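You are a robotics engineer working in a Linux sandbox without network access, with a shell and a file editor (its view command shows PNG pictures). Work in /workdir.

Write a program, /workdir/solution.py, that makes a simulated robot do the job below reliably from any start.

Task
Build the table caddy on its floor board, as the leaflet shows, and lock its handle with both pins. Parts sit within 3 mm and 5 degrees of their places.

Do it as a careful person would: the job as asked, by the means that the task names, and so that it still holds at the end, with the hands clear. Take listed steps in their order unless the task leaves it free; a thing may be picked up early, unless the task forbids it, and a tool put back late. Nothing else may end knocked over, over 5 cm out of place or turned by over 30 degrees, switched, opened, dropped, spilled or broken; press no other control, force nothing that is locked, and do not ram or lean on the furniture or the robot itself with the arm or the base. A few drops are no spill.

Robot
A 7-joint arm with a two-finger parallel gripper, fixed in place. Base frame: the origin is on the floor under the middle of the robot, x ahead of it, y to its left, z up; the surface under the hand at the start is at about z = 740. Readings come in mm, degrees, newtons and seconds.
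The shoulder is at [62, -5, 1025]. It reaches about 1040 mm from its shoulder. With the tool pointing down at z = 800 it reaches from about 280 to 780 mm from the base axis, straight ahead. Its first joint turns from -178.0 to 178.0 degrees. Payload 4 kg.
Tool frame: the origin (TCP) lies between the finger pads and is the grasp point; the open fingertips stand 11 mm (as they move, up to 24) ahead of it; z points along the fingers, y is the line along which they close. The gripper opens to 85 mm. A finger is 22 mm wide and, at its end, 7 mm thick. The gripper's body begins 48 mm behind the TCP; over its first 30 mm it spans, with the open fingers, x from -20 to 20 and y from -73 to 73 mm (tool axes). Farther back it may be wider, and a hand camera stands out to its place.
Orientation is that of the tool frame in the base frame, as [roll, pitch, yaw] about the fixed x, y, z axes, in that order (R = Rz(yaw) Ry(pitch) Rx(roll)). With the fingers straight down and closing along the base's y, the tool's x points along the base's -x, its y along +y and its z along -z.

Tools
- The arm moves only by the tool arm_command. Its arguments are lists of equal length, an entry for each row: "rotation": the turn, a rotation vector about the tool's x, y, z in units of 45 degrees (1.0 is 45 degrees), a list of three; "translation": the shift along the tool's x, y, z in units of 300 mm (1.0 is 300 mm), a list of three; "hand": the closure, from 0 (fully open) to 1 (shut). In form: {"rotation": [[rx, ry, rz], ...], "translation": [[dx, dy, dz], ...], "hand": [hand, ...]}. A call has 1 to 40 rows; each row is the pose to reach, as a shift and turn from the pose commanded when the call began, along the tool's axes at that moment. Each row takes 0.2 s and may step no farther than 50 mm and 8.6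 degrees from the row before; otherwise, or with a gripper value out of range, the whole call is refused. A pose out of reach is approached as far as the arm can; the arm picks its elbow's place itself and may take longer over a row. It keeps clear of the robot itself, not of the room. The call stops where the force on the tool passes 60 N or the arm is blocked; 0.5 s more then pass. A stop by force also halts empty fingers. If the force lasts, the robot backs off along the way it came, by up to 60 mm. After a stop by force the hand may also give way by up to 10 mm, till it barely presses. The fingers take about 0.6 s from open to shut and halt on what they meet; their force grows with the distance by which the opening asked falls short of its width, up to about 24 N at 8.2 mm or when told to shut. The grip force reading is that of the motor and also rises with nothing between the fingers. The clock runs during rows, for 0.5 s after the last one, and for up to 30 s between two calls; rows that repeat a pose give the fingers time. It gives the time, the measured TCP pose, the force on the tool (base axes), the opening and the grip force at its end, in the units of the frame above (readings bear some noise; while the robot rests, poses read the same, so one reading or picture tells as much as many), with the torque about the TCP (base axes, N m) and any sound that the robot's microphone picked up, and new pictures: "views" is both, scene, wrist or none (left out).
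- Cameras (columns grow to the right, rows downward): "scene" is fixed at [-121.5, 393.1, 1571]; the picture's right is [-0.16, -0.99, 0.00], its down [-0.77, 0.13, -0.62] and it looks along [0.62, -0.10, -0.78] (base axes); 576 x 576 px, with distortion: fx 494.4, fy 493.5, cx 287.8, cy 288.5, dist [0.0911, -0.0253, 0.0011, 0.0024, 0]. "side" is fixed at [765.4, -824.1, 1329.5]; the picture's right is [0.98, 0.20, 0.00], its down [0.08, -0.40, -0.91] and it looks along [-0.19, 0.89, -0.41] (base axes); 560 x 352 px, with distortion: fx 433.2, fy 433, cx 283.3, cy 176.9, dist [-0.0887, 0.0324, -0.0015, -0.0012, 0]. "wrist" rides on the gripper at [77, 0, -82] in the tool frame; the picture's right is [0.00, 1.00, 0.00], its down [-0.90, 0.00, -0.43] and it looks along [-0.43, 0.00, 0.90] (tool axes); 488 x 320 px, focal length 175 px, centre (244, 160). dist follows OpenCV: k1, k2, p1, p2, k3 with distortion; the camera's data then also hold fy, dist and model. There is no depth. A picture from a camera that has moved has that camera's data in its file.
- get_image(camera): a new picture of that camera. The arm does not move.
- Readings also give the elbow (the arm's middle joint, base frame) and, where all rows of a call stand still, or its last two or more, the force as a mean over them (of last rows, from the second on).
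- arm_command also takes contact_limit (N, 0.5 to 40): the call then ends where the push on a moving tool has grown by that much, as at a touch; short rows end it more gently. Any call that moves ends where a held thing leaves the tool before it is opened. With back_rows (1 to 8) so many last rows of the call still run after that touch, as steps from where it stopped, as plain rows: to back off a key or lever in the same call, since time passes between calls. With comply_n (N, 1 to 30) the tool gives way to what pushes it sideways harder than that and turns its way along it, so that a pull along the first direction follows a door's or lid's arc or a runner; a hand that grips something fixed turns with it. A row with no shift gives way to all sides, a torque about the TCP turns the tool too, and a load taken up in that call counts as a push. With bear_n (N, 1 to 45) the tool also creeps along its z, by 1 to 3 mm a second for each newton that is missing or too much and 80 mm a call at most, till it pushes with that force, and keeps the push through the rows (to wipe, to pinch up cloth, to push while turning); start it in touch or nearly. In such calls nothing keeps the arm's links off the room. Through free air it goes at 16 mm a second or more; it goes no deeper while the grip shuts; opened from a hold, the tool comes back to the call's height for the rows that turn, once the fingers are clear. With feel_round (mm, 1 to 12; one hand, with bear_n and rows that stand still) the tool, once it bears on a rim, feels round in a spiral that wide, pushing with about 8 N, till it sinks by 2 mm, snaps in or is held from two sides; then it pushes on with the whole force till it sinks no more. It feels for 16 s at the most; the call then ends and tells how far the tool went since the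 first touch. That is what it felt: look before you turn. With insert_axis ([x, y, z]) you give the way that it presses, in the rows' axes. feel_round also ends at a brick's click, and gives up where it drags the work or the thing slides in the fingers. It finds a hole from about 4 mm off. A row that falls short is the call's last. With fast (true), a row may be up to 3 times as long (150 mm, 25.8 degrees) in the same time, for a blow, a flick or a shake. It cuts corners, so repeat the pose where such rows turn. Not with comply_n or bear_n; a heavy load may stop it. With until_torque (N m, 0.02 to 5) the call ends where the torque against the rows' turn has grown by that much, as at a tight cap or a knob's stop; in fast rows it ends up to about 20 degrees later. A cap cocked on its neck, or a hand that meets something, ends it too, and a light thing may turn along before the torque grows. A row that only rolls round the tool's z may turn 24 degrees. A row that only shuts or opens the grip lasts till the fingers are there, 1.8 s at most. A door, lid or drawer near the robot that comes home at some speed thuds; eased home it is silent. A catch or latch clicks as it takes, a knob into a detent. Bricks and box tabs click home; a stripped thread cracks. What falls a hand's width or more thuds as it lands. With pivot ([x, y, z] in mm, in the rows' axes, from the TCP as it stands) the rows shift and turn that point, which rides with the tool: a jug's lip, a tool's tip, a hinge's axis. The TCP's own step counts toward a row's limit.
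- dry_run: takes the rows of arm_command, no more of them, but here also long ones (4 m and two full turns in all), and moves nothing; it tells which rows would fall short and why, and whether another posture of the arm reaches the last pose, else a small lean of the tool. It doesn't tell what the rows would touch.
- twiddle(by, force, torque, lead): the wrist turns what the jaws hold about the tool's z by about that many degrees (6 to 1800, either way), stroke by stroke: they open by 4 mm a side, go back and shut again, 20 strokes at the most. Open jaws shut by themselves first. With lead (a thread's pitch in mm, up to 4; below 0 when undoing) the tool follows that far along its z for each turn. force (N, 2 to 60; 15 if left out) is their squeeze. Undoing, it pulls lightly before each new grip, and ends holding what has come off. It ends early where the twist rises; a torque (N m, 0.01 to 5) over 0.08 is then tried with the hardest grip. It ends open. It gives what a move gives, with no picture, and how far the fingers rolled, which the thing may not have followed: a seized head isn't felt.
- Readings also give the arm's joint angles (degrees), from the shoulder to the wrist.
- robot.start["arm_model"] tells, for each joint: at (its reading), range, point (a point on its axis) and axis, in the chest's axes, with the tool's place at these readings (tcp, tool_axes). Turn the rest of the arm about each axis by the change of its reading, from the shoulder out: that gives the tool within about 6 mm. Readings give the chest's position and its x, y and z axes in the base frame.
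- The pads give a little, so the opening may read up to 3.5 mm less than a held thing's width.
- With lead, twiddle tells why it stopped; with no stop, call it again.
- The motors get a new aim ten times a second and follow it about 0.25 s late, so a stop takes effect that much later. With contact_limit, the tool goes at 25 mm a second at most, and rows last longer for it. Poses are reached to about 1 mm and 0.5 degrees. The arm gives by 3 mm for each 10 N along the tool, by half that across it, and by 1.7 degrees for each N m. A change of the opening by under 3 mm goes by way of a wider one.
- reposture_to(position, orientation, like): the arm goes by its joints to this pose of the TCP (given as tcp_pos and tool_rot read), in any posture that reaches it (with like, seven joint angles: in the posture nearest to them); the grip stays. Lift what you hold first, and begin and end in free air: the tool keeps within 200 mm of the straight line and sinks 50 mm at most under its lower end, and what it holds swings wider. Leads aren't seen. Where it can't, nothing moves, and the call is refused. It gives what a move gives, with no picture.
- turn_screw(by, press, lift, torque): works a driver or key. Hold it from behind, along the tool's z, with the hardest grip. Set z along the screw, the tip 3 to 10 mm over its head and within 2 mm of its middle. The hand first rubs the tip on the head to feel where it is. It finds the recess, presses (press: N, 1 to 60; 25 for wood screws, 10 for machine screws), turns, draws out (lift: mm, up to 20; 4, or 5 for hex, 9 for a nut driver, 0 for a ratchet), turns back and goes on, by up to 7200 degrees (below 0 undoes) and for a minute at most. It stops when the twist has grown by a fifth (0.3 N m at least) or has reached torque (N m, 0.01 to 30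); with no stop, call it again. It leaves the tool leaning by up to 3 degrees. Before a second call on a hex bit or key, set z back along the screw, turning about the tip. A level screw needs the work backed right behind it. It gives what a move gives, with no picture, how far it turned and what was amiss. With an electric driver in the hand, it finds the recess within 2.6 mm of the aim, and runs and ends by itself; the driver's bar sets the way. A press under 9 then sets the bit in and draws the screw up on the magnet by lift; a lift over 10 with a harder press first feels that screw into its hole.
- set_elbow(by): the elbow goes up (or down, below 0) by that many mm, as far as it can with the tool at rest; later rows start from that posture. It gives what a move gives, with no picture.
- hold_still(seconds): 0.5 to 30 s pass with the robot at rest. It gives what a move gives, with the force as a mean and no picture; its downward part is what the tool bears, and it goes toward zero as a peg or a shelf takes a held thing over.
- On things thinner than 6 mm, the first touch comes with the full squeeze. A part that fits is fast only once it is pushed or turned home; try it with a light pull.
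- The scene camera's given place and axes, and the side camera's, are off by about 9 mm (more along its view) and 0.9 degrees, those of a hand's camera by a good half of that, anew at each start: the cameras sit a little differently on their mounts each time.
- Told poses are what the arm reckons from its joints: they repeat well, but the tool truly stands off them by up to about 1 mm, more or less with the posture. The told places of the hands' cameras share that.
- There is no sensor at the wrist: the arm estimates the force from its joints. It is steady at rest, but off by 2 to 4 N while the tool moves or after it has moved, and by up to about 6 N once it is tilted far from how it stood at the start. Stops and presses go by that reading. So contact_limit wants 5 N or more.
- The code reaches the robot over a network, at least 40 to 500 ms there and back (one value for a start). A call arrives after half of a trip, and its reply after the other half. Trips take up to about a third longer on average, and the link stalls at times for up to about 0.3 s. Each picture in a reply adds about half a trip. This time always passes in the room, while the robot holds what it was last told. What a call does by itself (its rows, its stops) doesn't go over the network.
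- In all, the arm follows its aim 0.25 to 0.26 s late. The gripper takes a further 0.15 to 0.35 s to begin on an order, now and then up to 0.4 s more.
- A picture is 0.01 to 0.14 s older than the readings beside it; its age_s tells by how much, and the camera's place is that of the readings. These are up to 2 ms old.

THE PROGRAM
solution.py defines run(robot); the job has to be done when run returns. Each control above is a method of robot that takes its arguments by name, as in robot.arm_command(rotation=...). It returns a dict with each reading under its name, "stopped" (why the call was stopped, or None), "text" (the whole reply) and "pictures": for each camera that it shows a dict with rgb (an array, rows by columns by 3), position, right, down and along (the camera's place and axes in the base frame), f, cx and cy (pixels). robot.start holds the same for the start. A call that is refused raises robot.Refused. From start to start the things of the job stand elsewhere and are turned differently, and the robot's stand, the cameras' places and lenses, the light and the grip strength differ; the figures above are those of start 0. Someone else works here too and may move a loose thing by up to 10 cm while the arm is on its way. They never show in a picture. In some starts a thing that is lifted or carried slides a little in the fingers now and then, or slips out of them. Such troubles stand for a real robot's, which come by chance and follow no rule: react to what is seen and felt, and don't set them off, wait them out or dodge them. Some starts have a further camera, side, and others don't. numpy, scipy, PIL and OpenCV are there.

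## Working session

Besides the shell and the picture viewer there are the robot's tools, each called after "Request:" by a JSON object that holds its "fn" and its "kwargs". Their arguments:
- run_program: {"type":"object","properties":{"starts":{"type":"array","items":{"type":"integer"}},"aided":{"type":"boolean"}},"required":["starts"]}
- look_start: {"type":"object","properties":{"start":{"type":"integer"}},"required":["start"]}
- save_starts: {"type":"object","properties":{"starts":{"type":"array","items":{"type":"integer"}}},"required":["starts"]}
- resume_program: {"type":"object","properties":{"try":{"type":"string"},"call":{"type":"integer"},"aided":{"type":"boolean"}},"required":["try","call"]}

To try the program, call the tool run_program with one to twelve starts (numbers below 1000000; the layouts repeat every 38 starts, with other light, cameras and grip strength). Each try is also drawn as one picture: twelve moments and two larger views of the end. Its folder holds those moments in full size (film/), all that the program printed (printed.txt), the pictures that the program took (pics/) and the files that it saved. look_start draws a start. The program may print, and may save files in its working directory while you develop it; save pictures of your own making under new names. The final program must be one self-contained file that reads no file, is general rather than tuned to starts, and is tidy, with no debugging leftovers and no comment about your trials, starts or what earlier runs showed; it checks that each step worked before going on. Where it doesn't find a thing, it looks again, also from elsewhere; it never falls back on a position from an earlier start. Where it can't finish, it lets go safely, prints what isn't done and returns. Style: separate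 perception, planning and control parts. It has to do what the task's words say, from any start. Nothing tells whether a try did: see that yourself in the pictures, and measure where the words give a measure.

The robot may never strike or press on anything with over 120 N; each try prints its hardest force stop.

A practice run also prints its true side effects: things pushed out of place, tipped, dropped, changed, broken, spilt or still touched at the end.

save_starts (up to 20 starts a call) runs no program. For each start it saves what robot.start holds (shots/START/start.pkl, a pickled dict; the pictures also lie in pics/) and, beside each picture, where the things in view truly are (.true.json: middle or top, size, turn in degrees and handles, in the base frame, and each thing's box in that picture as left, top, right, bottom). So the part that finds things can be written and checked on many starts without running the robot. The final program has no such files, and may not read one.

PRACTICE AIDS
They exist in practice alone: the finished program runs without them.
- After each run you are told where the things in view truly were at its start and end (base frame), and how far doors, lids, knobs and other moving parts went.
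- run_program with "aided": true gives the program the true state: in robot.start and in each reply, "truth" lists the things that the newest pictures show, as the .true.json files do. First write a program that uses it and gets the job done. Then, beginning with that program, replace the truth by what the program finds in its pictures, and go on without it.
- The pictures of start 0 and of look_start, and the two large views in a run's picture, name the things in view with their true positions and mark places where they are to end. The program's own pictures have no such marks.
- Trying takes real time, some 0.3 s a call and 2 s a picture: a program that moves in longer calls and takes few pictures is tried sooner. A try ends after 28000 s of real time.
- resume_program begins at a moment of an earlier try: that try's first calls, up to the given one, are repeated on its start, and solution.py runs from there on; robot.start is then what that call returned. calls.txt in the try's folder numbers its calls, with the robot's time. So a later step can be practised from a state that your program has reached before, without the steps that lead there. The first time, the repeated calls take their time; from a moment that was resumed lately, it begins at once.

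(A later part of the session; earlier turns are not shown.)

Request:
{"fn": "run_program", "kwargs": {"starts": [393,406,415,390,401,396,417,413,387,409,400,402]}}

```text
start 393: the program ran to its end; ended at 714 s after 419 calls; force stops 0; side effects: none; picture: runs/026_start393/film.png
truly, at the start (base frame, mm): caddy floor middle [249.0, 382.0, 748.0], turned -154.0 degrees; end board middle [84.0, 711.0, 845.0], turned 48.0 degrees; side rail middle [492.0, 186.0, 767.0], turned 43.0 degrees; end board middle [132.0, 667.0, 845.0], turned 48.0 degrees; side rail middle [532.0, 144.0, 767.0], turned 43.0 degrees; short divider middle [19.0, 595.0, 767.0], turned -42.0 degrees; handle bar middle [360.0, 284.0, 748.0], turned 42.0 degrees; locking pin middle [109.0, 546.0, 779.0], turned -42.0 degrees; locking pin middle [163.0, 605.0, 779.0], turned -42.0 degrees; parts board middle [98.0, 637.0, 757.0], turned -42.0 degrees
truly, at the end (base frame, mm): caddy floor middle [248.0, 381.0, 748.0], turned -154.0 degrees; end board middle [334.0, 422.0, 834.0], turned 116.0 degrees; side rail middle [266.0, 343.0, 798.0], turned -154.0 degrees; end board middle [162.0, 340.0, 834.0], turned 116.0 degrees; side rail middle [230.0, 419.0, 798.0], turned -154.0 degrees; short divider middle [248.0, 381.0, 798.0], turned 115.0 degrees; handle bar middle [248.0, 381.0, 901.0], turned -155.0 degrees; locking pin middle [343.0, 426.0, 913.0], turned 26.0 degrees; locking pin middle [153.0, 336.0, 913.0], turned -154.0 degrees; caddy leaflet middle [516.0, 561.0, 873.0], turned -45.0 degrees; parts board middle [98.0, 637.0, 757.0], turned -43.0 degrees; parts board middle [482.0, 197.0, 750.0], turned -47.0 degrees
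The caddy is built and its handle is locked with both pins.
troubles: 0 [] t 713.1

start 406: the program ran to its end; ended at 615 s after 421 calls; force stops 0; side effects: none; picture: runs/026_start406/film.png
truly, at the start (base frame, mm): caddy floor middle [432.0, 277.0, 748.0], turned 120.0 degrees; end board middle [242.0, 549.0, 845.0], turned 40.0 degrees; side rail middle [638.0, 53.0, 767.0], turned 45.0 degrees; end board middle [283.0, 499.0, 845.0], turned 40.0 degrees; side rail middle [679.0, 12.0, 767.0], turned 45.0 degrees; short divider middle [161.0, 443.0, 767.0], turned -50.0 degrees; handle bar middle [748.0, -3.0, 748.0], turned -140.0 degrees; locking pin middle [244.0, 382.0, 779.0], turned -50.0 degrees; locking pin middle [306.0, 433.0, 779.0], turned -50.0 degrees; parts board middle [628.0, 64.0, 750.0], turned -45.0 degrees
truly, at the end (base frame, mm): caddy floor middle [437.0, 269.0, 748.0], turned 121.0 degrees; end board middle [389.0, 351.0, 834.0], turned -149.0 degrees; side rail middle [473.0, 291.0, 798.0], turned -59.0 degrees; end board middle [486.0, 188.0, 834.0], turned 31.0 degrees; side rail middle [401.0, 248.0, 798.0], turned 121.0 degrees; short divider middle [437.0, 270.0, 798.0], turned -149.0 degrees; handle bar middle [438.0, 269.0, 901.0], turned 121.0 degrees; locking pin middle [492.0, 178.0, 913.0], turned -60.0 degrees; locking pin middle [384.0, 360.0, 913.0], turned -59.0 degrees; caddy leaflet middle [662.0, 435.0, 873.0], turned -48.0 degrees; parts board middle [245.0, 474.0, 757.0], turned -50.0 degrees; parts board middle [628.0, 64.0, 750.0], turned -45.0 degrees
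The caddy is built and its handle is locked with both pins.
troubles: 0 [] t 614.7

start 415: the program ran to its end; ended at 677 s after 469 calls; force stops 0; side effects: none; picture: runs/026_start415/film.png
truly, at the start (base frame, mm): caddy floor middle [390.0, 383.0, 748.0], turned -150.0 degrees; end board middle [146.0, 614.0, 845.0], turned 42.0 degrees; side rail middle [606.0, 117.0, 767.0], turned 38.0 degrees; end board middle [190.0, 566.0, 845.0], turned 42.0 degrees; side rail middle [642.0, 71.0, 767.0], turned 38.0 degrees; short divider middle [70.0, 505.0, 767.0], turned -48.0 degrees; handle bar middle [598.0, 195.0, 757.0], turned -135.0 degrees; locking pin middle [156.0, 448.0, 779.0], turned -48.0 degrees; locking pin middle [215.0, 501.0, 779.0], turned -48.0 degrees; parts board middle [153.0, 540.0, 757.0], turned -48.0 degrees; caddy leaflet middle [577.0, 549.0, 873.0], turned -45.0 degrees
truly, at the end (base frame, mm): caddy floor middle [411.0, 396.0, 748.0], turned -149.0 degrees; end board middle [493.0, 444.0, 834.0], turned 121.0 degrees; side rail middle [433.0, 360.0, 798.0], turned 31.0 degrees; end board middle [329.0, 347.0, 834.0], turned 121.0 degrees; side rail middle [390.0, 432.0, 798.0], turned 31.0 degrees; short divider middle [411.0, 396.0, 798.0], turned 121.0 degrees; handle bar middle [412.0, 396.0, 901.0], turned 31.0 degrees; locking pin middle [321.0, 342.0, 913.0], turned 31.0 degrees; locking pin middle [502.0, 450.0, 913.0], turned 31.0 degrees; caddy leaflet middle [578.0, 549.0, 873.0], turned -45.0 degrees; parts board middle [153.0, 539.0, 757.0], turned -48.0 degrees; parts board middle [597.0, 129.0, 750.0], turned -52.0 degrees
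The caddy is built and its handle is locked with both pins.
troubles: 2 ['281:handle bar has shifted', '304:floor board has shifted'] t 676.6

start 390: the program ran to its end; ended at 736 s after 369 calls; force stops 0; side effects: none; picture: runs/026_start390/film.png
truly, at the start (base frame, mm): caddy floor middle [314.0, 431.0, 748.0], turned 27.0 degrees; end board middle [135.0, 651.0, 845.0], turned 43.0 degrees; side rail middle [510.0, 161.0, 767.0], turned 33.0 degrees; end board middle [179.0, 603.0, 845.0], turned 43.0 degrees; side rail middle [542.0, 113.0, 767.0], turned 33.0 degrees; short divider middle [60.0, 541.0, 767.0], turned -47.0 degrees; handle bar middle [481.0, 282.0, 757.0], turned -161.0 degrees; locking pin middle [146.0, 484.0, 779.0], turned -47.0 degrees; locking pin middle [205.0, 539.0, 779.0], turned -47.0 degrees; parts board middle [143.0, 577.0, 757.0], turned -47.0 degrees
truly, at the end (base frame, mm): caddy floor middle [315.0, 432.0, 748.0], turned 27.0 degrees; end board middle [399.0, 476.0, 834.0], turned 117.0 degrees; side rail middle [334.0, 395.0, 798.0], turned 27.0 degrees; end board middle [231.0, 389.0, 834.0], turned 117.0 degrees; side rail middle [296.0, 470.0, 798.0], turned 27.0 degrees; short divider middle [315.0, 433.0, 798.0], turned 117.0 degrees; handle bar middle [316.0, 433.0, 901.0], turned -153.0 degrees; locking pin middle [409.0, 482.0, 913.0], turned -153.0 degrees; locking pin middle [222.0, 384.0, 913.0], turned -152.0 degrees; caddy leaflet middle [566.0, 558.0, 873.0], turned -47.0 degrees; parts board middle [143.0, 576.0, 757.0], turned -47.0 degrees; parts board middle [502.0, 174.0, 750.0], turned -57.0 degrees
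The caddy is built and its handle is locked with both pins.
troubles: 0 [] t 733.5

start 401: the program ran to its end; ended at 714 s after 493 calls; force stops 0; side effects: none; picture: runs/026_start401/film.png
truly, at the start (base frame, mm): caddy floor middle [414.0, 360.0, 748.0], turned 3.0 degrees; end board middle [170.0, 628.0, 845.0], turned 37.0 degrees; side rail middle [578.0, 139.0, 767.0], turned 45.0 degrees; end board middle [210.0, 576.0, 845.0], turned 37.0 degrees; side rail middle [619.0, 98.0, 767.0], turned 45.0 degrees; short divider middle [85.0, 525.0, 767.0], turned -53.0 degrees; handle bar middle [647.0, 21.0, 748.0], turned -130.0 degrees; locking pin middle [166.0, 461.0, 779.0], turned -53.0 degrees; locking pin middle [229.0, 509.0, 779.0], turned -53.0 degrees; parts board middle [567.0, 150.0, 750.0], turned -45.0 degrees
truly, at the end (base frame, mm): caddy floor middle [418.0, 360.0, 748.0], turned 4.0 degrees; end board middle [323.0, 354.0, 834.0], turned -86.0 degrees; side rail middle [415.0, 402.0, 798.0], turned -176.0 degrees; end board middle [513.0, 367.0, 834.0], turned -86.0 degrees; side rail middle [421.0, 318.0, 798.0], turned -176.0 degrees; short divider middle [418.0, 360.0, 798.0], turned -86.0 degrees; handle bar middle [418.0, 360.0, 901.0], turned -176.0 degrees; locking pin middle [313.0, 353.0, 913.0], turned 4.0 degrees; locking pin middle [524.0, 368.0, 913.0], turned 4.0 degrees; caddy leaflet middle [577.0, 549.0, 873.0], turned -45.0 degrees; parts board middle [567.0, 150.0, 750.0], turned -45.0 degrees; parts board middle [172.0, 553.0, 757.0], turned -52.0 degrees
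The caddy is built and its handle is locked with both pins.
troubles: 0 [] t 713.7

start 396: the program ran to its end; ended at 646 s after 422 calls; force stops 0; side effects: none; picture: runs/026_start396/film.png
truly, at the start (base frame, mm): caddy floor middle [381.0, 508.0, 748.0], turned -111.0 degrees; end board middle [198.0, 804.0, 845.0], turned 42.0 degrees; side rail middle [618.0, 348.0, 767.0], turned 41.0 degrees; end board middle [241.0, 755.0, 845.0], turned 42.0 degrees; side rail middle [657.0, 305.0, 767.0], turned 41.0 degrees; short divider middle [121.0, 695.0, 767.0], turned -48.0 degrees; handle bar middle [533.0, 377.0, 757.0], turned -129.0 degrees; locking pin middle [206.0, 637.0, 779.0], turned -48.0 degrees; locking pin middle [266.0, 690.0, 779.0], turned -48.0 degrees; parts board middle [608.0, 360.0, 750.0], turned -49.0 degrees
truly, at the end (base frame, mm): caddy floor middle [381.0, 509.0, 748.0], turned -111.0 degrees; end board middle [415.0, 597.0, 834.0], turned -21.0 degrees; side rail middle [342.0, 523.0, 798.0], turned 69.0 degrees; end board middle [348.0, 420.0, 834.0], turned -21.0 degrees; side rail middle [420.0, 493.0, 798.0], turned 69.0 degrees; short divider middle [381.0, 509.0, 798.0], turned -21.0 degrees; handle bar middle [381.0, 509.0, 901.0], turned -111.0 degrees; locking pin middle [344.0, 410.0, 913.0], turned -111.0 degrees; locking pin middle [419.0, 607.0, 913.0], turned -111.0 degrees; parts board middle [608.0, 360.0, 750.0], turned -49.0 degrees; parts board middle [205.0, 729.0, 757.0], turned -48.0 degrees; caddy leaflet middle [563.0, 824.0, 873.0], turned -48.0 degrees
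The caddy is built and its handle is locked with both pins.
troubles: 0 [] t 645.6

start 417: the program ran to its end; ended at 539 s after 378 calls; force stops 0; side effects: none; picture: runs/026_start417/film.png
truly, at the start (base frame, mm): caddy floor middle [481.0, 422.0, 748.0], turned 58.0 degrees; end board middle [201.0, 764.0, 845.0], turned 38.0 degrees; side rail middle [648.0, 281.0, 767.0], turned 45.0 degrees; end board middle [240.0, 712.0, 845.0], turned 38.0 degrees; side rail middle [689.0, 240.0, 767.0], turned 45.0 degrees; short divider middle [116.0, 660.0, 767.0], turned -52.0 degrees; handle bar middle [740.0, 196.0, 748.0], turned 45.0 degrees; locking pin middle [197.0, 597.0, 779.0], turned -52.0 degrees; locking pin middle [260.0, 645.0, 779.0], turned -52.0 degrees; parts board middle [202.0, 689.0, 757.0], turned -52.0 degrees
truly, at the end (base frame, mm): caddy floor middle [481.0, 421.0, 748.0], turned 58.0 degrees; end board middle [531.0, 502.0, 834.0], turned -32.0 degrees; side rail middle [445.0, 444.0, 798.0], turned 58.0 degrees; end board middle [430.0, 342.0, 834.0], turned 148.0 degrees; side rail middle [516.0, 399.0, 798.0], turned 58.0 degrees; short divider middle [481.0, 421.0, 798.0], turned -32.0 degrees; handle bar middle [481.0, 423.0, 901.0], turned 58.0 degrees; locking pin middle [425.0, 334.0, 913.0], turned -122.0 degrees; locking pin middle [538.0, 512.0, 913.0], turned -122.0 degrees; caddy leaflet middle [659.0, 653.0, 873.0], turned -51.0 degrees; parts board middle [637.0, 292.0, 750.0], turned -45.0 degrees
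The caddy is built and its handle is locked with both pins.
troubles: 0 [] t 538.8

start 413: the program ran to its end; ended at 1127 s after 724 calls; force stops 0; side effects: none; picture: runs/026_start413/film.png
truly, at the start (base frame, mm): caddy floor middle [560.0, 457.0, 748.0], turned 118.0 degrees; end board middle [286.0, 675.0, 845.0], turned 45.0 degrees; side rail middle [718.0, 226.0, 767.0], turned 42.0 degrees; end board middle [332.0, 629.0, 845.0], turned 45.0 degrees; side rail middle [757.0, 183.0, 767.0], turned 42.0 degrees; short divider middle [215.0, 562.0, 767.0], turned -45.0 degrees; handle bar middle [431.0, 361.0, 748.0], turned 129.0 degrees; locking pin middle [304.0, 509.0, 779.0], turned -45.0 degrees; locking pin middle [360.0, 565.0, 779.0], turned -45.0 degrees
truly, at the end (base frame, mm): caddy floor middle [559.0, 459.0, 748.0], turned 118.0 degrees; end board middle [514.0, 543.0, 834.0], turned 28.0 degrees; side rail middle [523.0, 440.0, 798.0], turned 118.0 degrees; end board middle [604.0, 376.0, 834.0], turned 28.0 degrees; side rail middle [596.0, 479.0, 798.0], turned 118.0 degrees; short divider middle [560.0, 460.0, 798.0], turned 28.0 degrees; handle bar middle [559.0, 460.0, 901.0], turned -62.0 degrees; locking pin middle [510.0, 553.0, 913.0], turned 118.0 degrees; locking pin middle [609.0, 367.0, 913.0], turned 119.0 degrees; caddy leaflet middle [720.0, 611.0, 873.0], turned -44.0 degrees; parts board middle [708.0, 237.0, 750.0], turned -48.0 degrees; parts board middle [297.0, 601.0, 757.0], turned -45.0 degrees
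The caddy is built and its handle is locked with both pins.
troubles: 6 ['144:side rail 1 is not where it was', '181:side rail 1 is not where it was', '432:pin 2 has slid too far in the finger', '437:ay to bring the pin 2 to its place'] t 1126.7

start 387: the program ran to its end; ended at 850 s after 578 calls; force stops 0; side effects: none; picture: runs/026_start387/film.png
truly, at the start (base frame, mm): caddy floor middle [425.0, 328.0, 748.0], turned 13.0 degrees; end board middle [222.0, 632.0, 845.0], turned 36.0 degrees; side rail middle [675.0, 132.0, 767.0], turned 49.0 degrees; end board middle [261.0, 580.0, 845.0], turned 36.0 degrees; side rail middle [718.0, 94.0, 767.0], turned 49.0 degrees; short divider middle [136.0, 531.0, 767.0], turned -54.0 degrees; handle bar middle [698.0, 221.0, 757.0], turned 41.0 degrees; locking pin middle [215.0, 465.0, 779.0], turned -54.0 degrees; locking pin middle [280.0, 513.0, 779.0], turned -54.0 degrees; parts board middle [663.0, 142.0, 750.0], turned -41.0 degrees
truly, at the end (base frame, mm): caddy floor middle [427.0, 328.0, 748.0], turned 14.0 degrees; end board middle [519.0, 350.0, 834.0], turned 104.0 degrees; side rail middle [417.0, 368.0, 798.0], turned 14.0 degrees; end board middle [335.0, 305.0, 834.0], turned -76.0 degrees; side rail middle [437.0, 287.0, 798.0], turned 14.0 degrees; short divider middle [427.0, 328.0, 798.0], turned -76.0 degrees; handle bar middle [428.0, 327.0, 901.0], turned 14.0 degrees; locking pin middle [531.0, 352.0, 913.0], turned 14.0 degrees; locking pin middle [325.0, 302.0, 913.0], turned -166.0 degrees; caddy leaflet middle [584.0, 575.0, 873.0], turned -45.0 degrees; parts board middle [663.0, 142.0, 750.0], turned -41.0 degrees; parts board middle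 [221.0, 556.0, 757.0], turned -54.0 degrees
The caddy is built and its handle is locked with both pins.
troubles: 3 ['48:end board 2 is not where it was', '198:side rail 2 is not where it was', '482:pin 2 is not where it was'] t 850.1

start 409: the program ran to its end; ended at 893 s after 490 calls; force stops 0; side effects: none; picture: runs/026_start409/film.png
truly, at the start (base frame, mm): caddy floor middle [435.0, 451.0, 748.0], turned -133.0 degrees; end board middle [202.0, 691.0, 845.0], turned 69.0 degrees; side rail middle [688.0, 211.0, 767.0], turned 47.0 degrees; end board middle [263.0, 667.0, 845.0], turned 69.0 degrees; side rail middle [731.0, 171.0, 767.0], turned 47.0 degrees; short divider middle [182.0, 559.0, 767.0], turned -21.0 degrees; handle bar middle [637.0, 259.0, 757.0], turned 47.0 degrees; locking pin middle [285.0, 546.0, 779.0], turned -21.0 degrees; locking pin middle [314.0, 620.0, 779.0], turned -21.0 degrees; parts board middle [677.0, 221.0, 750.0], turned -43.0 degrees
truly, at the end (base frame, mm): caddy floor middle [435.0, 451.0, 748.0], turned -132.0 degrees; end board middle [371.0, 380.0, 834.0], turned -42.0 degrees; side rail middle [404.0, 479.0, 798.0], turned 48.0 degrees; end board middle [500.0, 522.0, 834.0], turned 138.0 degrees; side rail middle [467.0, 423.0, 798.0], turned 48.0 degrees; short divider middle [436.0, 451.0, 798.0], turned -42.0 degrees; handle bar middle [436.0, 451.0, 901.0], turned 48.0 degrees; locking pin middle [507.0, 529.0, 913.0], turned -132.0 degrees; locking pin middle [365.0, 372.0, 913.0], turned 48.0 degrees; caddy leaflet middle [648.0, 620.0, 873.0], turned -45.0 degrees; parts board middle [242.0, 627.0, 757.0], turned -21.0 degrees; parts board middle [677.0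, 221.0, 750.0], turned -43.0 degrees
The caddy is built and its handle is locked with both pins.
troubles: 0 [] t 890.9

start 400: the program ran to its end; ended at 636 s after 419 calls; force stops 0; side effects: none; picture: runs/026_start400/film.png
truly, at the start (base frame, mm): caddy floor middle [413.0, 440.0, 748.0], turned -139.0 degrees; end board middle [272.0, 689.0, 845.0], turned 47.0 degrees; side rail middle [686.0, 156.0, 767.0], turned 52.0 degrees; end board middle [319.0, 645.0, 845.0], turned 47.0 degrees; side rail middle [732.0, 120.0, 767.0], turned 52.0 degrees; short divider middle [205.0, 574.0, 767.0], turned -43.0 degrees; handle bar middle [627.0, 252.0, 757.0], turned -132.0 degrees; locking pin middle [294.0, 524.0, 779.0], turned -43.0 degrees; locking pin middle [349.0, 582.0, 779.0], turned -43.0 degrees; parts board middle [675.0, 165.0, 750.0], turned -38.0 degrees; caddy leaflet middle [671.0, 591.0, 873.0], turned -47.0 degrees
truly, at the end (base frame, mm): caddy floor middle [414.0, 441.0, 748.0], turned -139.0 degrees; end board middle [343.0, 378.0, 834.0], turned -49.0 degrees; side rail middle [387.0, 472.0, 798.0], turned 41.0 degrees; end board middle [486.0, 503.0, 834.0], turned 131.0 degrees; side rail middle [442.0, 409.0, 798.0], turned 41.0 degrees; short divider middle [414.0, 440.0, 798.0], turned -49.0 degrees; handle bar middle [414.0, 441.0, 901.0], turned -139.0 degrees; locking pin middle [493.0, 511.0, 913.0], turned -139.0 degrees; locking pin middle [335.0, 371.0, 913.0], turned 41.0 degrees; caddy leaflet middle [671.0, 591.0, 873.0], turned -47.0 degrees; parts board middle [286.0, 616.0, 757.0], turned -43.0 degrees
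The caddy is built and its handle is locked with both pins.
troubles: 0 [] t 635.6

start 402: the program ran to its end; ended at 604 s after 427 calls; force stops 0; side effects: none; picture: runs/026_start402/film.png
truly, at the start (base frame, mm): caddy floor middle [305.0, 420.0, 748.0], turned -52.0 degrees; end board middle [162.0, 755.0, 845.0], turned 25.0 degrees; side rail middle [579.0, 295.0, 767.0], turned 43.0 degrees; end board middle [189.0, 696.0, 845.0], turned 25.0 degrees; side rail middle [619.0, 252.0, 767.0], turned 43.0 degrees; short divider middle [57.0, 674.0, 767.0], turned -65.0 degrees; handle bar middle [630.0, 163.0, 748.0], turned -136.0 degrees; locking pin middle [121.0, 594.0, 779.0], turned -65.0 degrees; locking pin middle [194.0, 627.0, 779.0], turned -65.0 degrees; parts board middle [146.0, 682.0, 757.0], turned -65.0 degrees
truly, at the end (base frame, mm): caddy floor middle [298.0, 427.0, 748.0], turned -52.0 degrees; end board middle [357.0, 352.0, 834.0], turned -142.0 degrees; side rail middle [332.0, 453.0, 798.0], turned 128.0 degrees; end board middle [240.0, 502.0, 834.0], turned 38.0 degrees; side rail middle [265.0, 401.0, 798.0], turned 128.0 degrees; short divider middle [298.0, 427.0, 798.0], turned -142.0 degrees; handle bar middle [298.0, 428.0, 901.0], turned -52.0 degrees; locking pin middle [362.0, 344.0, 913.0], turned -52.0 degrees; locking pin middle [232.0, 511.0, 913.0], turned 128.0 degrees; parts board middle [146.0, 682.0, 757.0], turned -66.0 degrees; parts board middle [569.0, 306.0, 750.0], turned -47.0 degrees; caddy leaflet middle [589.0, 670.0, 873.0], turned -44.0 degrees
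The caddy is built and its handle is locked with both pins.
troubles: 0 [] t 604.0
```

```bash
cd /workdir && ls runs/026_start413 | head -20; grep -l LEANT runs/026_*/* 2>/dev/null | head; cat summ.py; cat lg.sh; cat x_debug.py
```

```text
calls.txt
d034_up.pkl
d045_hold.pkl
d045_up.pkl
d049_hold.pkl
d049_up.pkl
d053_hold.pkl
d053_up.pkl
d063_up.pkl
d068_up.pkl
d079_hold.pkl
d079_up.pkl
d083_hold.pkl
d083_up.pkl
d087_hold.pkl
d087_up.pkl
d097_up.pkl
d102_up.pkl
d113_hold.pkl
d113_up.pkl
runs/026_start387/solution.py
runs/026_start390/solution.py
runs/026_start393/solution.py
runs/026_start396/solution.py
runs/026_start400/solution.py
runs/026_start401/solution.py
runs/026_start402/solution.py
runs/026_start406/solution.py
runs/026_start409/solution.py
runs/026_start413/solution.py
import sys,glob,re
for d in sorted(glob.glob(f'runs/{sys.argv[1]}_start*'),key=lambda d:int(d.split('start')[1])):
    L=open(d+'/log.txt').read().splitlines(); out=[]; cur=None
    for l in L:
        n=l[1:l.find(']')].split()[0] if l.startswith('[') else ''
        if 'TAKE' in l: w=l.split('TAKE')[1].split(); out.append(f' {w[0][0]}')
        elif 'PUT' in l and not re.search('PUT (floor|handle)',l): out.append('>'+l.split('PUT ')[1][0])
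        elif 'pushed' in l: s=float(l.split('short')[1].split()[0]); out.append('.' if s<2.5 else f'x{s:.0f}')
        elif 'SHOW' in l: out.append('S')
        elif 'ENTER' in l: out.append('E')
        elif 'TROUBLE' in l: out.append(f'[{n}:'+re.sub('the |is not where it was','',l.split('TROUBLE ')[1])[:22].strip()+']')
        elif ' hold ' in l:
            m=re.search(r'(True|False) ([\d.]+) ',l)
            if m and float(m[2])>2.8: out.append(f'~{float(m[2]):.0f}')
            if m and m[1]=='False': out.append('?')
        elif 'heard' in l: out.append('<'+l.split('heard: ')[1][:5]+'>')
        elif 'Traceback' in l: out.append(' CRASH')
    print(d.split('start')[1],''.join(out)[:int(sys.argv[2]) if len(sys.argv)>2 else 330],L[-1].split(']')[-1][:9])
#!/bin/bash
# lg.sh run [from] [to]
awk -v a=${2:-0} -v b=${3:-99999} '{n=substr($0,2,index($0,"]")-2); split(n,x," "); if (substr($0,1,1)!="[" || (x[1]>=a && x[1]<=b)) print}' runs/$1/log.txt | grep -v "arm_command.*w [0-9.]* *$" | grep -v set_elbow | sed 's/  */ /g; s/\[ /[/g; s/stopped in row//; s/: the force on the tool.*/ touch/' | awk '!s[$0]++' | cut -c1-160
import pickle, time, traceback, sys
np.set_printoptions(suppress=True,precision=2,linewidth=200)
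_LOG=open('log.txt','w'); _D={'n':0,'truth':None,'t':0,'calls':0,'pics':0}
def _p(*a): print(f"[{_D['calls']:3d} {_D['t']:5.0f}]",*a,file=_LOG,flush=True)
def _p6(T): return np.r_[T[:3,3],turn_vector(T[:3,:3])]
class _Robot:
    def __init__(s,r): s.r=r; s.start=r.start; s.Refused=r.Refused
    def __getattr__(s,k):
        f=getattr(s.r,k)
        def g(**kw):
            rep=f(**kw); _D['calls']+=1; _D['t']=rep.get('time',_D['t']) or _D['t']
            if rep.get('truth'): _D['truth']=rep['truth']
            if k!='get_image':
                _D['last']=rep
                snd=[l for l in rep['text'].splitlines() if 'sound' in l.lower() or 'heard' in l.lower() or 'leant' in l]
                if any('leant' in l for l in snd): print('LEANT',_D['calls'],snd)
                if rep.get('stopped') or snd or k=='set_elbow' or (k=='arm_command' and 'contact_limit' in kw): _p('   ',k,len(kw.get('hand',[])),np.array(rep['tcp_pos']),'F',np.array(rep['force']),'w',rep['width'],(rep.get('stopped') or '')[:45],np.array(rep['joint angles']) if k=='set_elbow' else '',snd or '')
            return rep
        return g
_NAMES={END_BOARD:'end board',RAIL:'side rail',DIVIDER:'short divider',BAR:'handle bar',PIN:'locking pin',FLOOR:'caddy floor'}
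def _err(b):
    c=[t for t in _D['truth'] or [] if t['name']==_NAMES.get(b.shape)]
    if not c: return ''
    t=min(c,key=lambda t:np.linalg.norm(t['centre']-b.middle())); return f"err {np.round(b.middle()-t['centre'],1)} tilt {t['tilt']}"
def _overlay(views,bodies,scene,tag):
    ims=[]
    for v in views[:3]:
        S=EdgeSamples(v,bodies,solids_of(scene.things())); s=2 if v.name=='wrist' else 4
        im=cv2.resize(v.rgb,None,fx=s,fy=s,interpolation=cv2.INTER_CUBIC)
        if S.count:
            off,con=S.measure(1.5)
            for p,o,c in zip(S.pixels,off,con):
                q=(p+0.5)*s-0.5; cv2.circle(im,(int(q[0]*16),int(q[1]*16)),12,(0,255,0) if abs(o)<0.7 and c>0.04 else (255,0,255),-1,cv2.LINE_AA,4)
        if v.name!='wrist':
            c=np.clip(v.project(bodies[-1].middle())[0],80,v.size-80).astype(int); im=im[(c[1]-80)*s:(c[1]+80)*s,(c[0]-70)*s:(c[0]+70)*s]
        ims.append(cv2.copyMakeBorder(im,0,max(0,640-im.shape[0]),0,0,0)[:640])
    cv2.imwrite(f"o{_D['calls']:03d}_{tag}.jpg",np.hstack(ims)[...,::-1],[1,88])
def _state(scene):
    B=[scene.hand,scene.grip,scene.floor,scene.leaflet,*scene.kits.values(),*scene.parts.values()]
    return dict(bodies={b.name:(b.local.copy(),b.parent.name if b.parent else None,b in scene.placed) for b in B},anchors={b.name:b.anchor for b in B},mounts={n:m.local.copy() for n,m in scene.mounts.items()},usual=scene.usual)
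def _dump(scene,views,tag,extra):
    vs=[dict(name=v.name,png=cv2.imencode('.png',v.rgb)[1],told=v.told,focal=v.focal,centre=v.centre,dist=v.distortion,boxes=(v.robot_boxes.centre,v.robot_boxes.half,v.robot_boxes.axes)) for v in views]
    pickle.dump(dict(state=_state(scene),views=vs,truth=_D['truth'],extra=extra),open(f"d{_D['calls']:03d}_{tag}.pkl",'wb'))
def _wrap(cls,name,pre=None,post=None):
    f=getattr(cls,name)
    def g(self,*a,**k):
        x=pre(self,*a,**k) if pre else None
        r=f(self,*a,**k)
        if post: post(self,x,r,*a,**k)
        return r
    setattr(cls,name,g)
def _sup(s,views,bodies): return ' '.join(f'{v.name[:2]}{a:.2f}/{n}' for v in views[:3] for a,n in [s.support([v],bodies)])
def _pre_up(s,b,views,*a,**k): _dump(s,views,'up',b.name); return b.pose
def _post_up(s,x,r,b,views,*a,**k):
    _p('follow_up',b.name,r,'moved',_p6(inverse(x)@b.pose),f'barx {s.bar.local[0,3]:.1f}' if s.bar.parent is s.floor else '',_sup(s,views,[b]),_err(b)); _overlay(views,s.family(b.lineage()[-1])[:-1]+[s.family(b.lineage()[-1])[-1]],s,'up')
def _pre_hold(s,b,views,*a,**k): _dump(s,views,'hold',b.name)
def _post_hold(s,x,r,b,views,*a,**k): _p('hold',b.name,r[0],'9.9' if r[1] else '0.0','UNCLEAR'*bool(r[2]),'slid',_p6(s.in_hand(b)@inverse(_D['anchor'])),_sup(s,views,[b]),_err(b)); _overlay(views,[b],s,'hold')
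_wrap(Scene,'follow_up',_pre_up,_post_up); _wrap(Scene,'follow_hold',_pre_hold,_post_hold)
_wrap(Scene,'find',lambda s,b,views,*a,**k:_dump(s,views,'find',(b.name,a)) if _D['calls']>40 else None,lambda s,x,r,b,views,*a,**k:_p('find',b.name,r,_p6(b.pose),f'{s.support(views,[b])[0]:.2f}',_err(b)))
def _desc(s,g,part): return f'{"ROUGH "*g.rough}w{g.width:.0f} tip{np.round(apply(g.tool,Z*fingertip(g.width)))} tilt{np.degrees(np.arccos(min(1,-(part@g.tool)[2,2]))):.0f}'
_wrap(Worker,'take',lambda s,part,g:_p('TAKE',part.name,_desc(s,g,part.pose)),lambda s,x,r,*a:(_D.update(anchor=s.held.anchor),_p('  taken w',s.arm.width,np.array(s.arm.joints))))
_wrap(Worker,'put',lambda s,st:_p('PUT',st.parent and st.parent.name,_p6(st.local),_desc(s,s.grasp,st.pose)))
_wrap(Worker,'enter_hole',lambda s,st:_p('ENTER',_p6(st.local),_desc(s,s.grasp,st.pose)))
_wrap(Worker,'show_hold',lambda s,st:_p('SHOW'))
_wrap(Worker,'seek',lambda s,b,*a:_p('SEEK',b.name,b.middle()))
_wrap(Worker,'views_around',lambda s,b:_p('EXAMINE',b))
_wrap(Worker,'lay_down',lambda s,st:_p('LAY',_p6(st.pose)))
_wrap(Job,'inspect',lambda s:_p('INSPECT'),lambda s,x,r:_p('  ',{n:np.round(_p6(p.local),1).tolist() for n,p in s.scene.parts.items()}))
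_wrap(Worker,'push_in',None,lambda s,x,r,st,*a:_p('  pushed: short',round(r,1),'off',_p6(inverse(st.pose)@s.held.pose),np.array(s.arm.joints)))
_ti=Trouble.__init__
def _tinit(s,*a): Exception.__init__(s,*a); _p('TROUBLE',*a); _D.setdefault('tr',[]).append(f"{_D['calls']}:{a[0][4:40]}")
Trouble.__init__=_tinit
_run=run
def run(robot):
    t=time.process_time()
    try: _run(_Robot(robot))
    except Exception: _p(traceback.format_exc()); print(traceback.format_exc()[-300:])
    _p('cpu',time.process_time()-t); print('troubles:',len(_D.get('tr',[])),list(dict.fromkeys(_D.get('tr',[])))[:4],'t',_D['t'])
```

```bash
cd /workdir && ./lg.sh 026_start415 255 320 | cut -c1-220
```

```text
[257 394] follow_up floor board True moved [0.18 0.39 -0.23 0.04 0.04 0.04] wr0.95/19 sc0.93/88 
[258 396] arm_command 7 [269.1 312.9 920.5] F [-0.8 -0.9 2. ] w 15.9  7 touch
[261 398] follow_up floor board True moved [-0.32 0.35 0.13 0.03 0.09 0.1 ] wr1.00/20 sc0.95/89 
[267 403] follow_up floor board True moved [-0.2 0.25 0.39 -0.03 0.09 -0.01] wr0.90/21 sc0.91/88 
[271 407] follow_up floor board True moved [0.26 0.12 0.32 -0. 0.08 -0.01] wr1.00/20 sc0.90/88 
[275 410] follow_up floor board True moved [-0.17 0.08 0.14 0. 0.09 -0.08] wr0.95/21 sc0.92/88 
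[281 417] follow_up handle bar True moved [-12.2 0.28 -1.41 0.09 -3.8 -0.05] barx -102.8 wr0.98/131 sc0.99/94 
[281 417] TROUBLE the handle bar has shifted
[286 423] follow_up floor board True moved [-0.17 -0.69 -0.32 0. -0.07 -0.01] barx -102.4 sc0.97/89 wr0.92/51 si0.86/50 
[286 423] follow_up end kit True moved [0.83 -0.99 -0.36 0.04 -0.02 -0.09] barx -102.4 sc0.90/133 wr0.98/58 si0.93/74 
[286 423] TAKE handle bar w16 tip[35. 0. -10.] tilt11
[291 431] follow_up handle bar True moved [0.57 0.34 0.68 0.36 -0.17 -0.03] barx -101.8 wr0.99/95 sc0.98/85 
[297 441] taken w 15.9 [56.3 33.5 11. 86.6 -9.2 71.5 -12.2]
[297 441] ENTER [0. 0. 145. 0. 0. 0.] w16 tip[35. 0. -10.] tilt15
[300 442] hold handle bar True 0.0 slid [-0.12 0.38 -0.11 0.09 -0.14 0.19] wr0.85/59 sc0.97/72 
[300 442] follow_up floor board True moved [-0.16 -0.21 -0.22 -0. -0.01 -0.01] wr0.00/0 sc0.96/89 
[304 447] hold handle bar True 0.0 slid [0.01 0.31 0.63 0.03 -0.42 -0.01] wr0.89/73 sc0.85/67 
[304 447] follow_up floor board True moved [24.78 0.81 0.35 0.09 0.13 0.14] wr0.00/0 sc0.92/87 
[304 447] TROUBLE the floor board has shifted
[310 455] follow_up handle bar True moved [5.87 -0.37 -0.05 0.45 3.62 0.25] barx -95.5 wr0.98/104 sc0.94/88 
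[315 460] follow_up floor board True moved [-0.01 -0.16 0.06 -0.05 -0.05 0.02] barx -95.9 sc0.95/88 wr0.95/43 si0.90/49 
[315 460] follow_up end kit True moved [-0.58 -0.26 -0.45 0.04 -0.03 -0. ] barx -95.9 sc0.93/151 wr0.93/98 si0.93/80 
[315 460] TAKE handle bar w16 tip[56. 0. -10.] tilt1
[320 467] follow_up handle bar True moved [0.36 0.36 -0.29 0.13 -0.12 -0.05] barx -95.6 wr1.00/80 sc0.92/87 
```

```bash
cd /workdir && for r in 026_start406 026_start402 026_start401 026_start415; do echo == $r; grep -E "follow_up floor board|ENTER|TAKE handle" runs/$r/log.txt | sed 's/  */ /g; s/\[ /[/g' | awk '/ENTER|TAKE/{print substr($0,1,90); next} {s=$0; sub(/.*moved \[/,"",s); split(s,a," "); if (a[1]>1.5||a[1]<-1.5||a[2]>1.5||a[2]<-1.5) print substr($0,1,110)}'; done; grep -h "leant" runs/026_*/log.txt runs/026_*/calls.txt | head -3; grep -h "heard" runs/026_*/log.txt | cut -c1-200 | head
```

```text
== 026_start406
[188 302] TAKE handle bar w16 tip[19. -5. 0.] tilt15
[204 339] ENTER [92. 0. 145. 0. 0. 0.] w16 tip[19. -5. 0.] tilt90
[246 377] TAKE handle bar w16 tip[-56. 0. -10.] tilt1
[258 400] ENTER [0. 0. 145. 0. 0. 0.] w16 tip[-56. 0. -10.] tilt0
[297 448] TAKE handle bar w16 tip[-22. 0. -10.] tilt0
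[316 468] follow_up floor board True moved [2.15 -0.28 -0.69 0.04 -0.01 0.02] wr1.00/1 sc0.99/74 
== 026_start402
[211 332] TAKE handle bar w16 tip[-56. 0. -7.] tilt1
[224 357] ENTER [-92. 0. 145. 0. 0. 0.] w16 tip[-56. 0. -7.] tilt0
[260 389] follow_up floor board True moved [-2.8 0.13 -0.06 0.01 -0.01 -0.11] wr0.00/0 sc0.94/65 
[266 397] TAKE handle bar w16 tip[38. 0. -10.] tilt0
[277 413] ENTER [0. 0. 145. 0. 0. 0.] w16 tip[38. 0. -10.] tilt0
[312 445] follow_up floor board True moved [-3.29 0.25 -0.31 0. 0.02 -0.07] wr0.84/3 sc0.97/70 
== 026_start401
[192 310] TAKE handle bar w16 tip[-56. 0. -7.] tilt0
[209 350] ENTER [92. 0. 145. 0. 0. 180.] w16 tip[-56. 0. -7.] tilt0
[237 374] follow_up floor board True moved [-1.71 0.08 -0.13 -0. 0.02 0. ] wr1.00/10 sc1.00/50 
[251 388] TAKE handle bar w16 tip[38. 0. -10.] tilt0
[263 408] ENTER [0. 0. 145. 0. 0. 180.] w16 tip[38. 0. -10.] tilt0
[308 462] TAKE handle bar w16 tip[-22. 0. -10.] tilt0
[343 515] TAKE handle bar w16 tip[-22. 0. -10.] tilt0
[449 660] TAKE handle bar w16 tip[-22. 0. -10.] tilt0
== 026_start415
[215 339] TAKE handle bar w16 tip[-22. 0. -7.] tilt0
[229 369] ENTER [-92. 0. 145. 0. 0. 0.] w16 tip[-22. 0. -7.] tilt0
[286 423] TAKE handle bar w16 tip[35. 0. -10.] tilt11
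[297 441] ENTER [0. 0. 145. 0. 0. 0.] w16 tip[35. 0. -10.] tilt15
[304 447] follow_up floor board True moved [24.78 0.81 0.35 0.09 0.13 0.14] wr0.00/0 sc0.92/87 
[315 460] TAKE handle bar w16 tip[56. 0. -10.] tilt1
[326 476] ENTER [0. 0. 145. 0. 0. 0.] w16 tip[56. 0. -10.] tilt0
[361 523] TAKE handle bar w16 tip[-22. 0. -10.] tilt0
[ 46   107]     arm_command 26 [ 301.8  390.  1129. ] F [-2.8 -0.1 -1.5] w 0.0 stopped in row 10: the held thing left the to  ['heard: thud']
[555   882]     arm_command 3 [621.  345.4 934.5] F [-2.6  0.1  0.7] w 36.0   ['heard: thud']
```

```bash
cd /workdir && ls runs/026_start413 | grep -v "^d[0-9]\|^o[0-9]"; cat runs/026_start413/printed.txt; python summ.py 026 420
```

```text
calls.txt
film
film.png
log.txt
pics
printed.txt
solution.py
The caddy is built and its handle is locked with both pins.
troubles: 6 ['144:side rail 1 is not where it was', '181:side rail 1 is not where it was', '432:pin 2 has slid too far in the finger', '437:ay to bring the pin 2 to its place'] t 1126.7
387  e<thud'>[48:end board 2] e>N e. e. s. s[198:side rail 2] s. d. hE hE h h p.[482:pin 2] p. h  cpu 96.5
390  e~10. e~10. s. s. d. hE hE p. p.  cpu 57.4
393  e. e. sx9~10. s. d. hE hE h p. p.  cpu 59.5
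396  eS. e. sx12~10. s. d. hE hE h p. p.  cpu 59.0
400  e. e. s. s. d~10. hE hE p. p. h  cpu 60.1
401  e. e. s. s~10. d. hE hE h h p. p. h  cpu 68.7
402  e~10x4~10. e. s. s. d. hE hE p. p.  cpu 59.6
406  e. e. s. s. d. hE hE h px24. p.  cpu 60.6
409  e. e. s. s. d. hE hE h p. px22x24~10x27. h  cpu 62.9
413  e~10. e~10. s. s[144:side rail 1] s>N[181:side rail 1] s>e~10. s. d~10. hE hE p~10[432:pin 2 has slid too far]~10[437:no way to bring pin 2][444:pin 2 has shifted] px24x23x22?~10??.<thud'>[559:pin 2] h h p. p.  cpu 189.
415  e. e~10. s~10x11~10. s. d. hE[281:handle bar has shifted] hE[304:floor board has shifte] hE h p. p.  cpu 66.3
417  e. e. s. s. d. hE hE p. p.  cpu 55.4
```

```bash
cd /workdir && for s in 417 387 390 406; do grep -A400 INSPECT runs/026_start$s/log.txt | grep "end board 1':" | tail -1 | sed "s/.*'pin 1'/pin1/" | cut -c1-200; done; ./lg.sh 026_start417 265 400 | cut -c1-150 | head -50
```

```text
pin1: [105.6, -0.3, 8.0, -0.1, -0.2, 90.5], 'pin 2': [-106.0, -0.0, 7.9, 0.4, 0.4, 90.0], 'handle bar': [-1.6, -0.3, 144.9, -0.2, -0.1, -0.1]}
pin1: [-106.0, 0.0, 7.8, -0.9, 0.4, -90.0], 'pin 2': [105.9, -0.1, 7.9, 0.0, 0.3, 90.1], 'handle bar': [-1.1, 0.3, 144.9, -0.3, 0.0, -0.0]}
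pin1: [-105.9, -0.2, 7.9, 0.9, 0.7, 89.4], 'pin 2': [105.7, 0.1, 8.0, -0.5, -0.1, 90.5], 'handle bar': [0.8, -0.0, 144.9, 0.1, -0.0, -180.0]}
pin1: [-105.8, -0.1, 7.9, -0.6, 0.9, -90.1], 'pin 2': [105.9, -0.1, 8.1, 0.7, 0.2, -90.2], 'handle bar': [-0.9, -0.1, 144.8, -0.3, -0.1, -0.0]}
[271 392] follow_up floor board True moved [0.45 -0.26 0.32 -0.01 -0.08 -0.12] wr0.00/0 sc0.87/87 
[276 396] follow_up floor board False moved [0. 0. 0. 0. 0. 0.] wr0.44/16 sc0.62/87 
[276 396] follow_up floor board False moved [0. 0. 0. 0. 0. 0.] wr0.94/16 sc0.81/87 
[282 403] follow_up floor board False moved [0. 0. 0. 0. 0. 0.] wr0.56/16 sc0.87/87 
[282 403] follow_up floor board False moved [0. 0. 0. 0. 0. 0.] wr0.94/16 sc0.84/87 
[288 409] follow_up floor board True moved [0.25 0.04 0.02 -0. -0.11 0.03] wr0.75/16 sc0.76/87 
[298 430] follow_up handle bar True moved [0.79 0.19 -0.2 -0.05 0.19 0.07] barx -0.7 wr0.98/114 sc1.00/71 
[303 435] follow_up handle bar True moved [-0.49 -0.14 -0.12 -0.25 0.06 -0.04] barx -1.1 sc0.97/76 wr0.97/108 si1.00/17 
[303 435] TAKE pin 2 w16 tip[0. 16. 7.] tilt30
[309 446] follow_up pin 2 True moved [-0.31 0.25 -0.07 1.09 -0.56 -0.3 ] barx -1.1 wr0.95/19 sc1.00/12 
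[316 457] taken w 15.9 [54.7 52.8 -11.8 70.7 -26.2 46.5 83.4]
[316 457] PUT handle bar [-106. 0. 8. 0. 0. 90.] w16 tip[0. 16. 7.] tilt30
[320 463] hold pin 2 True 0.0 slid [0.3 -0. 0.09 0. -0.08 0. ] wr0.88/18 sc0.87/15 
[320 463] follow_up handle bar True moved [0.06 0.43 -0.36 0.06 -0.01 -0.01] barx -1.0 wr1.00/37 sc0.99/76 
[324 468] hold pin 2 True 0.0 slid [0.3 -0. 0.09 0. -0.08 0. ] wr0.82/18 sc0.91/11 
[324 468] follow_up handle bar True moved [-0.48 -0.25 -0.18 -0.07 0.02 -0.08] barx -1.5 wr1.00/31 sc0.98/76 
[331 477] pushed: short -0.6 off [0.17 1.39 -0.56 0.19 -0.11 0.05] [49.4 40.4 10.1 76.9 -24.5 35.6 31. ]
[336 482] follow_up pin 2 True moved [-0.52 0.74 0.05 0.72 0.72 0.06] barx -2.2 wr0.82/17 sc1.00/6 
[336 482] TAKE pin 1 w16 tip[0. -11. 5.] tilt1
[341 491] follow_up pin 1 True moved [0.15 -0. 0.27 0.06 0.63 -0.13] barx -2.2 wr0.96/25 sc1.00/12 
[348 503] taken w 15.9 [74.9 49.8 -1.6 66. 0.1 63.9 52. ]
[348 503] PUT handle bar [106. 0. 8. 0. 0. 90.] w16 tip[0. -11. 5.] tilt0
[352 509] hold pin 1 True 0.0 slid [-0.99 -0.37 -0.27 0.04 0.43 -0.01] wr0.76/42 sc0.80/5 
[352 509] follow_up handle bar True moved [0.31 -0.08 0.15 0.12 -0.04 -0.01] barx -1.9 wr1.00/70 sc1.00/76 
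[356 513] hold pin 1 True 0.0 slid [-0.99 -0.37 -0.27 0.04 0.43 -0.01] wr0.72/39 sc1.00/5 
[356 513] follow_up handle bar True moved [-0. -0.3 0.07 -0.01 0.02 -0.04] barx -2.0 wr0.97/60 sc1.00/76 
[363 523] pushed: short -0.9 off [-0.19 0.81 -0.92 0.21 -0.1 0.18] [53.9 29.8 18.4 88.6 -10.3 63.1 25. ]
[368 528] follow_up pin 1 True moved [-0.55 -0.02 0.32 -0.6 -0.07 0.04] barx -1.6 wr0.79/14 sc0.87/15 
[368 528] INSPECT
[378 539] follow_up end board 1 True moved [-0.51 -0.11 0.05 0.02 -0.01 -0.02] barx -1.6 sc0.80/81 wr0.93/45 si0.85/21 
[378 539] follow_up end board 2 True moved [-0.04 -0. -0. -0. 0.01 0.01] barx -1.6 sc0.88/73 wr0.95/43 si0.89/19 
[378 539] {'end board 1': [95.0, 0.1, -0.1, 0.3, -0.3, -90.1], 'end board 2': [-95.0, -0.0, 0.0, 0.0, 0.0, 90.0], 'side rail 1': [-0.1, -42.0, 42.0, -
[378 539] cpu 55.4854661
```

```bash
cd /workdir && ./lg.sh 026_start413 425 600 | cut -c1-150 | grep -v "follow_up handle bar True\|follow_up end kit True" | head -70
```

```text
[428 700] hold pin 2 True 0.0 slid [-0.05 -0.01 -0.07 0. 0.53 0. ] wr0.56/16 sc1.00/1 
[432 704] hold pin 2 True 9.9 slid [12.41 -0.02 -13.88 -0.01 -0.17 0. ] wr0.83/18 sc0.91/3 
[432 704] TROUBLE the pin 2 has slid too far in the fingers
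[437 710] hold pin 2 True 9.9 slid [12.7 0.01 -22.41 0. -0.27 -0. ] sc1.00/1 wr0.75/27 si0.35/7 
[437 710] follow_up floor board True moved [-0.3 0.22 -0.45 -0. -0.07 0.1 ] barx 0.3 sc0.96/71 wr0.96/89 si0.98/47 
[437 710] TROUBLE no way to bring the pin 2 to its place
[437 710] LAY [375.24 385.87 777.72 -44.98 -4.54 12.01]
[439 733] arm_command 19 [374.3 393.6 773.2] F [0.1 -1. 0. ] w 15.7  15 touch
[444 738] follow_up pin 2 True moved [0.86 5.42 1.6 -10.58 -2.34 -0.43] barx 0.3 wr0.87/38 sc0.26/12 
[444 738] TROUBLE the pin 2 has shifted
[449 742] follow_up floor board True moved [0.29 0.15 0.05 -0.01 -0.03 -0.01] barx 0.6 sc0.96/71 wr0.98/89 si1.00/47 
[449 742] follow_up pin 2 False moved [0. 0. 0. 0. 0. 0.] barx 0.6 sc0.28/17 wr0.45/14 si0.23/15 
[449 742] SEEK pin 2 [374.91 394.31 779.47]
[459 751] follow_up pin 2 False moved [0. 0. 0. 0. 0. 0.] barx 0.6 wr0.57/18 sc0.41/17 wr0.42/16 
[459 751] find pin 2 True [379.68 370.71 743.81 12.36 -121.16 -121.13] 0.94 
[459 751] EXAMINE [378.89 374.53 743.81]
[472 772] find pin 2 True [379.67 370.75 744.02 12.71 -120.95 -120.95] 0.97 
[472 772] TAKE pin 2 w16 tip[0. 4. 9.] tilt45
[478 790] follow_up pin 2 True moved [0.36 0.05 -0.11 0.01 1.63 -0. ] barx 0.6 wr0.74/45 sc0.00/0 
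[485 801] taken w 15.9 [73.1 69.8 16.8 52.7 12.4 93.4 -141.6]
[485 801] PUT handle bar [-106. 0. 8. 0. 0. 90.] w16 tip[0. 4. 9.] tilt45
[489 808] hold pin 2 True 0.0 slid [-0.03 -0.4 0.71 0.16 0.59 -0.06] wr0.95/38 sc0.95/19 
[493 812] hold pin 2 True 0.0 slid [-0.03 -0.4 0.71 0.16 0.59 -0.06] wr0.97/38 sc0.93/15 
[498 819] arm_command 4 [621.6 343.9 957.4] F [-3.9 -0.2 1.9] w 15.9  4 touch
[498 819] pushed: short 23.7 off [-0.52 1.69 23.7 -4.92 0.41 -0.27] [8.9 63.9 -8.2 36.9 -41. 93.8 -72.5]
[503 824] hold pin 2 True 0.0 slid [-0.07 -0.12 1.49 -0.14 -0.31 0.04] wr0.98/42 sc0.98/19 
[507 828] hold pin 2 True 0.0 slid [-0.07 -0.12 1.49 -0.14 -0.31 0.04] wr0.93/42 sc0.94/17 
[512 835] arm_command 4 [622.1 343.6 956.5] F [-3.6 -2.1 0.8] w 15.9  4 touch
[512 835] pushed: short 22.6 off [0.08 1.56 22.61 -5.15 -0.1 0.06] [9.1 64.1 -8.1 36. -40.4 94.2 -73.2]
[517 839] hold pin 2 True 0.0 slid [-0.88 0.2 0.89 -0.08 0.35 -0.02] wr0.79/38 sc0.89/19 
[521 843] hold pin 2 True 0.0 slid [-0.88 0.2 0.89 -0.08 0.35 -0.02] wr0.76/37 sc0.65/17 
[526 850] pushed: short 22.0 off [-0.08 3.73 22. -5.4 0.02 0.13] [8.7 64.8 -8.6 35.3 -40.6 94.7 -73.2]
[531 855] hold pin 2 True 0.0 slid [-1.87 0.18 0.17 0.03 0.2 -0.04] wr0.86/38 sc0.74/19 
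[535 859] hold pin 2 False 0.0 slid [-1.87 0.18 0.17 0.03 0.2 -0.04] wr0.62/38 sc0.57/17 
[539 862] hold pin 2 True 9.9 slid [1.18 0.74 3.56 -0.16 -0.85 0.03] wr0.41/36 sc0.59/15 
[543 866] hold pin 2 False 0.0 slid [1.39 0.29 3.72 -0.08 0.03 0.06] wr0.56/43 sc0.62/19 
[547 870] hold pin 2 False 0.0 slid [1.39 0.29 3.72 -0.08 0.03 0.06] wr0.41/43 sc0.51/17 
[554 880] pushed: short -3.7 off [0.42 -1.74 -3.72 -0.35 0.07 0.1 ] [10.8 63. -6.9 39.1 -37.4 90.4 -72.2]
[555 882] arm_command 3 [621. 345.4 934.5] F [-2.6 0.1 0.7] w 36.0 ['heard: thud']
[559 885] follow_up pin 2 False moved [0. 0. 0. 0. 0. 0.] barx -2.8 wr0.56/33 sc0.30/9 
[559 885] TROUBLE the pin 2 is not where it was
[559 885] SEEK pin 2 [611.25 364.29 911.97]
[569 894] follow_up pin 2 False moved [0. 0. 0. 0. 0. 0.] barx -2.8 wr0.59/14 sc0.33/9 wr0.58/11 
[569 894] follow_up floor board True moved [-0.64 0.19 0.52 0.02 -0.02 0.03] barx -1.7 wr0.75/44 sc0.97/71 wr1.00/57 
[569 894] find pin 2 True [702.17 197.59 752.86 87.75 23.54 23.52] 0.97 
[569 894] EXAMINE [704.12 194.22 752.86]
[581 914] find pin 2 True [702.2 197.36 752.94 87.97 22.49 22.49] 0.94 
[581 914] TAKE handle bar w16 tip[-35. 0. -10.] tilt15
[592 943] taken w 15.9 [33.2 55.1 3.3 44.3 -17.9 79.6 -89.8]
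[595 944] hold handle bar True 0.0 slid [-0.19 -0.09 -0.14 -0.01 0.2 -0.01] wr1.00/59 sc0.94/54 
[600 948] follow_up floor board True moved [-0.27 -0.16 -0.09 0.04 0.03 -0.11] wr0.97/35 sc1.00/71 
```

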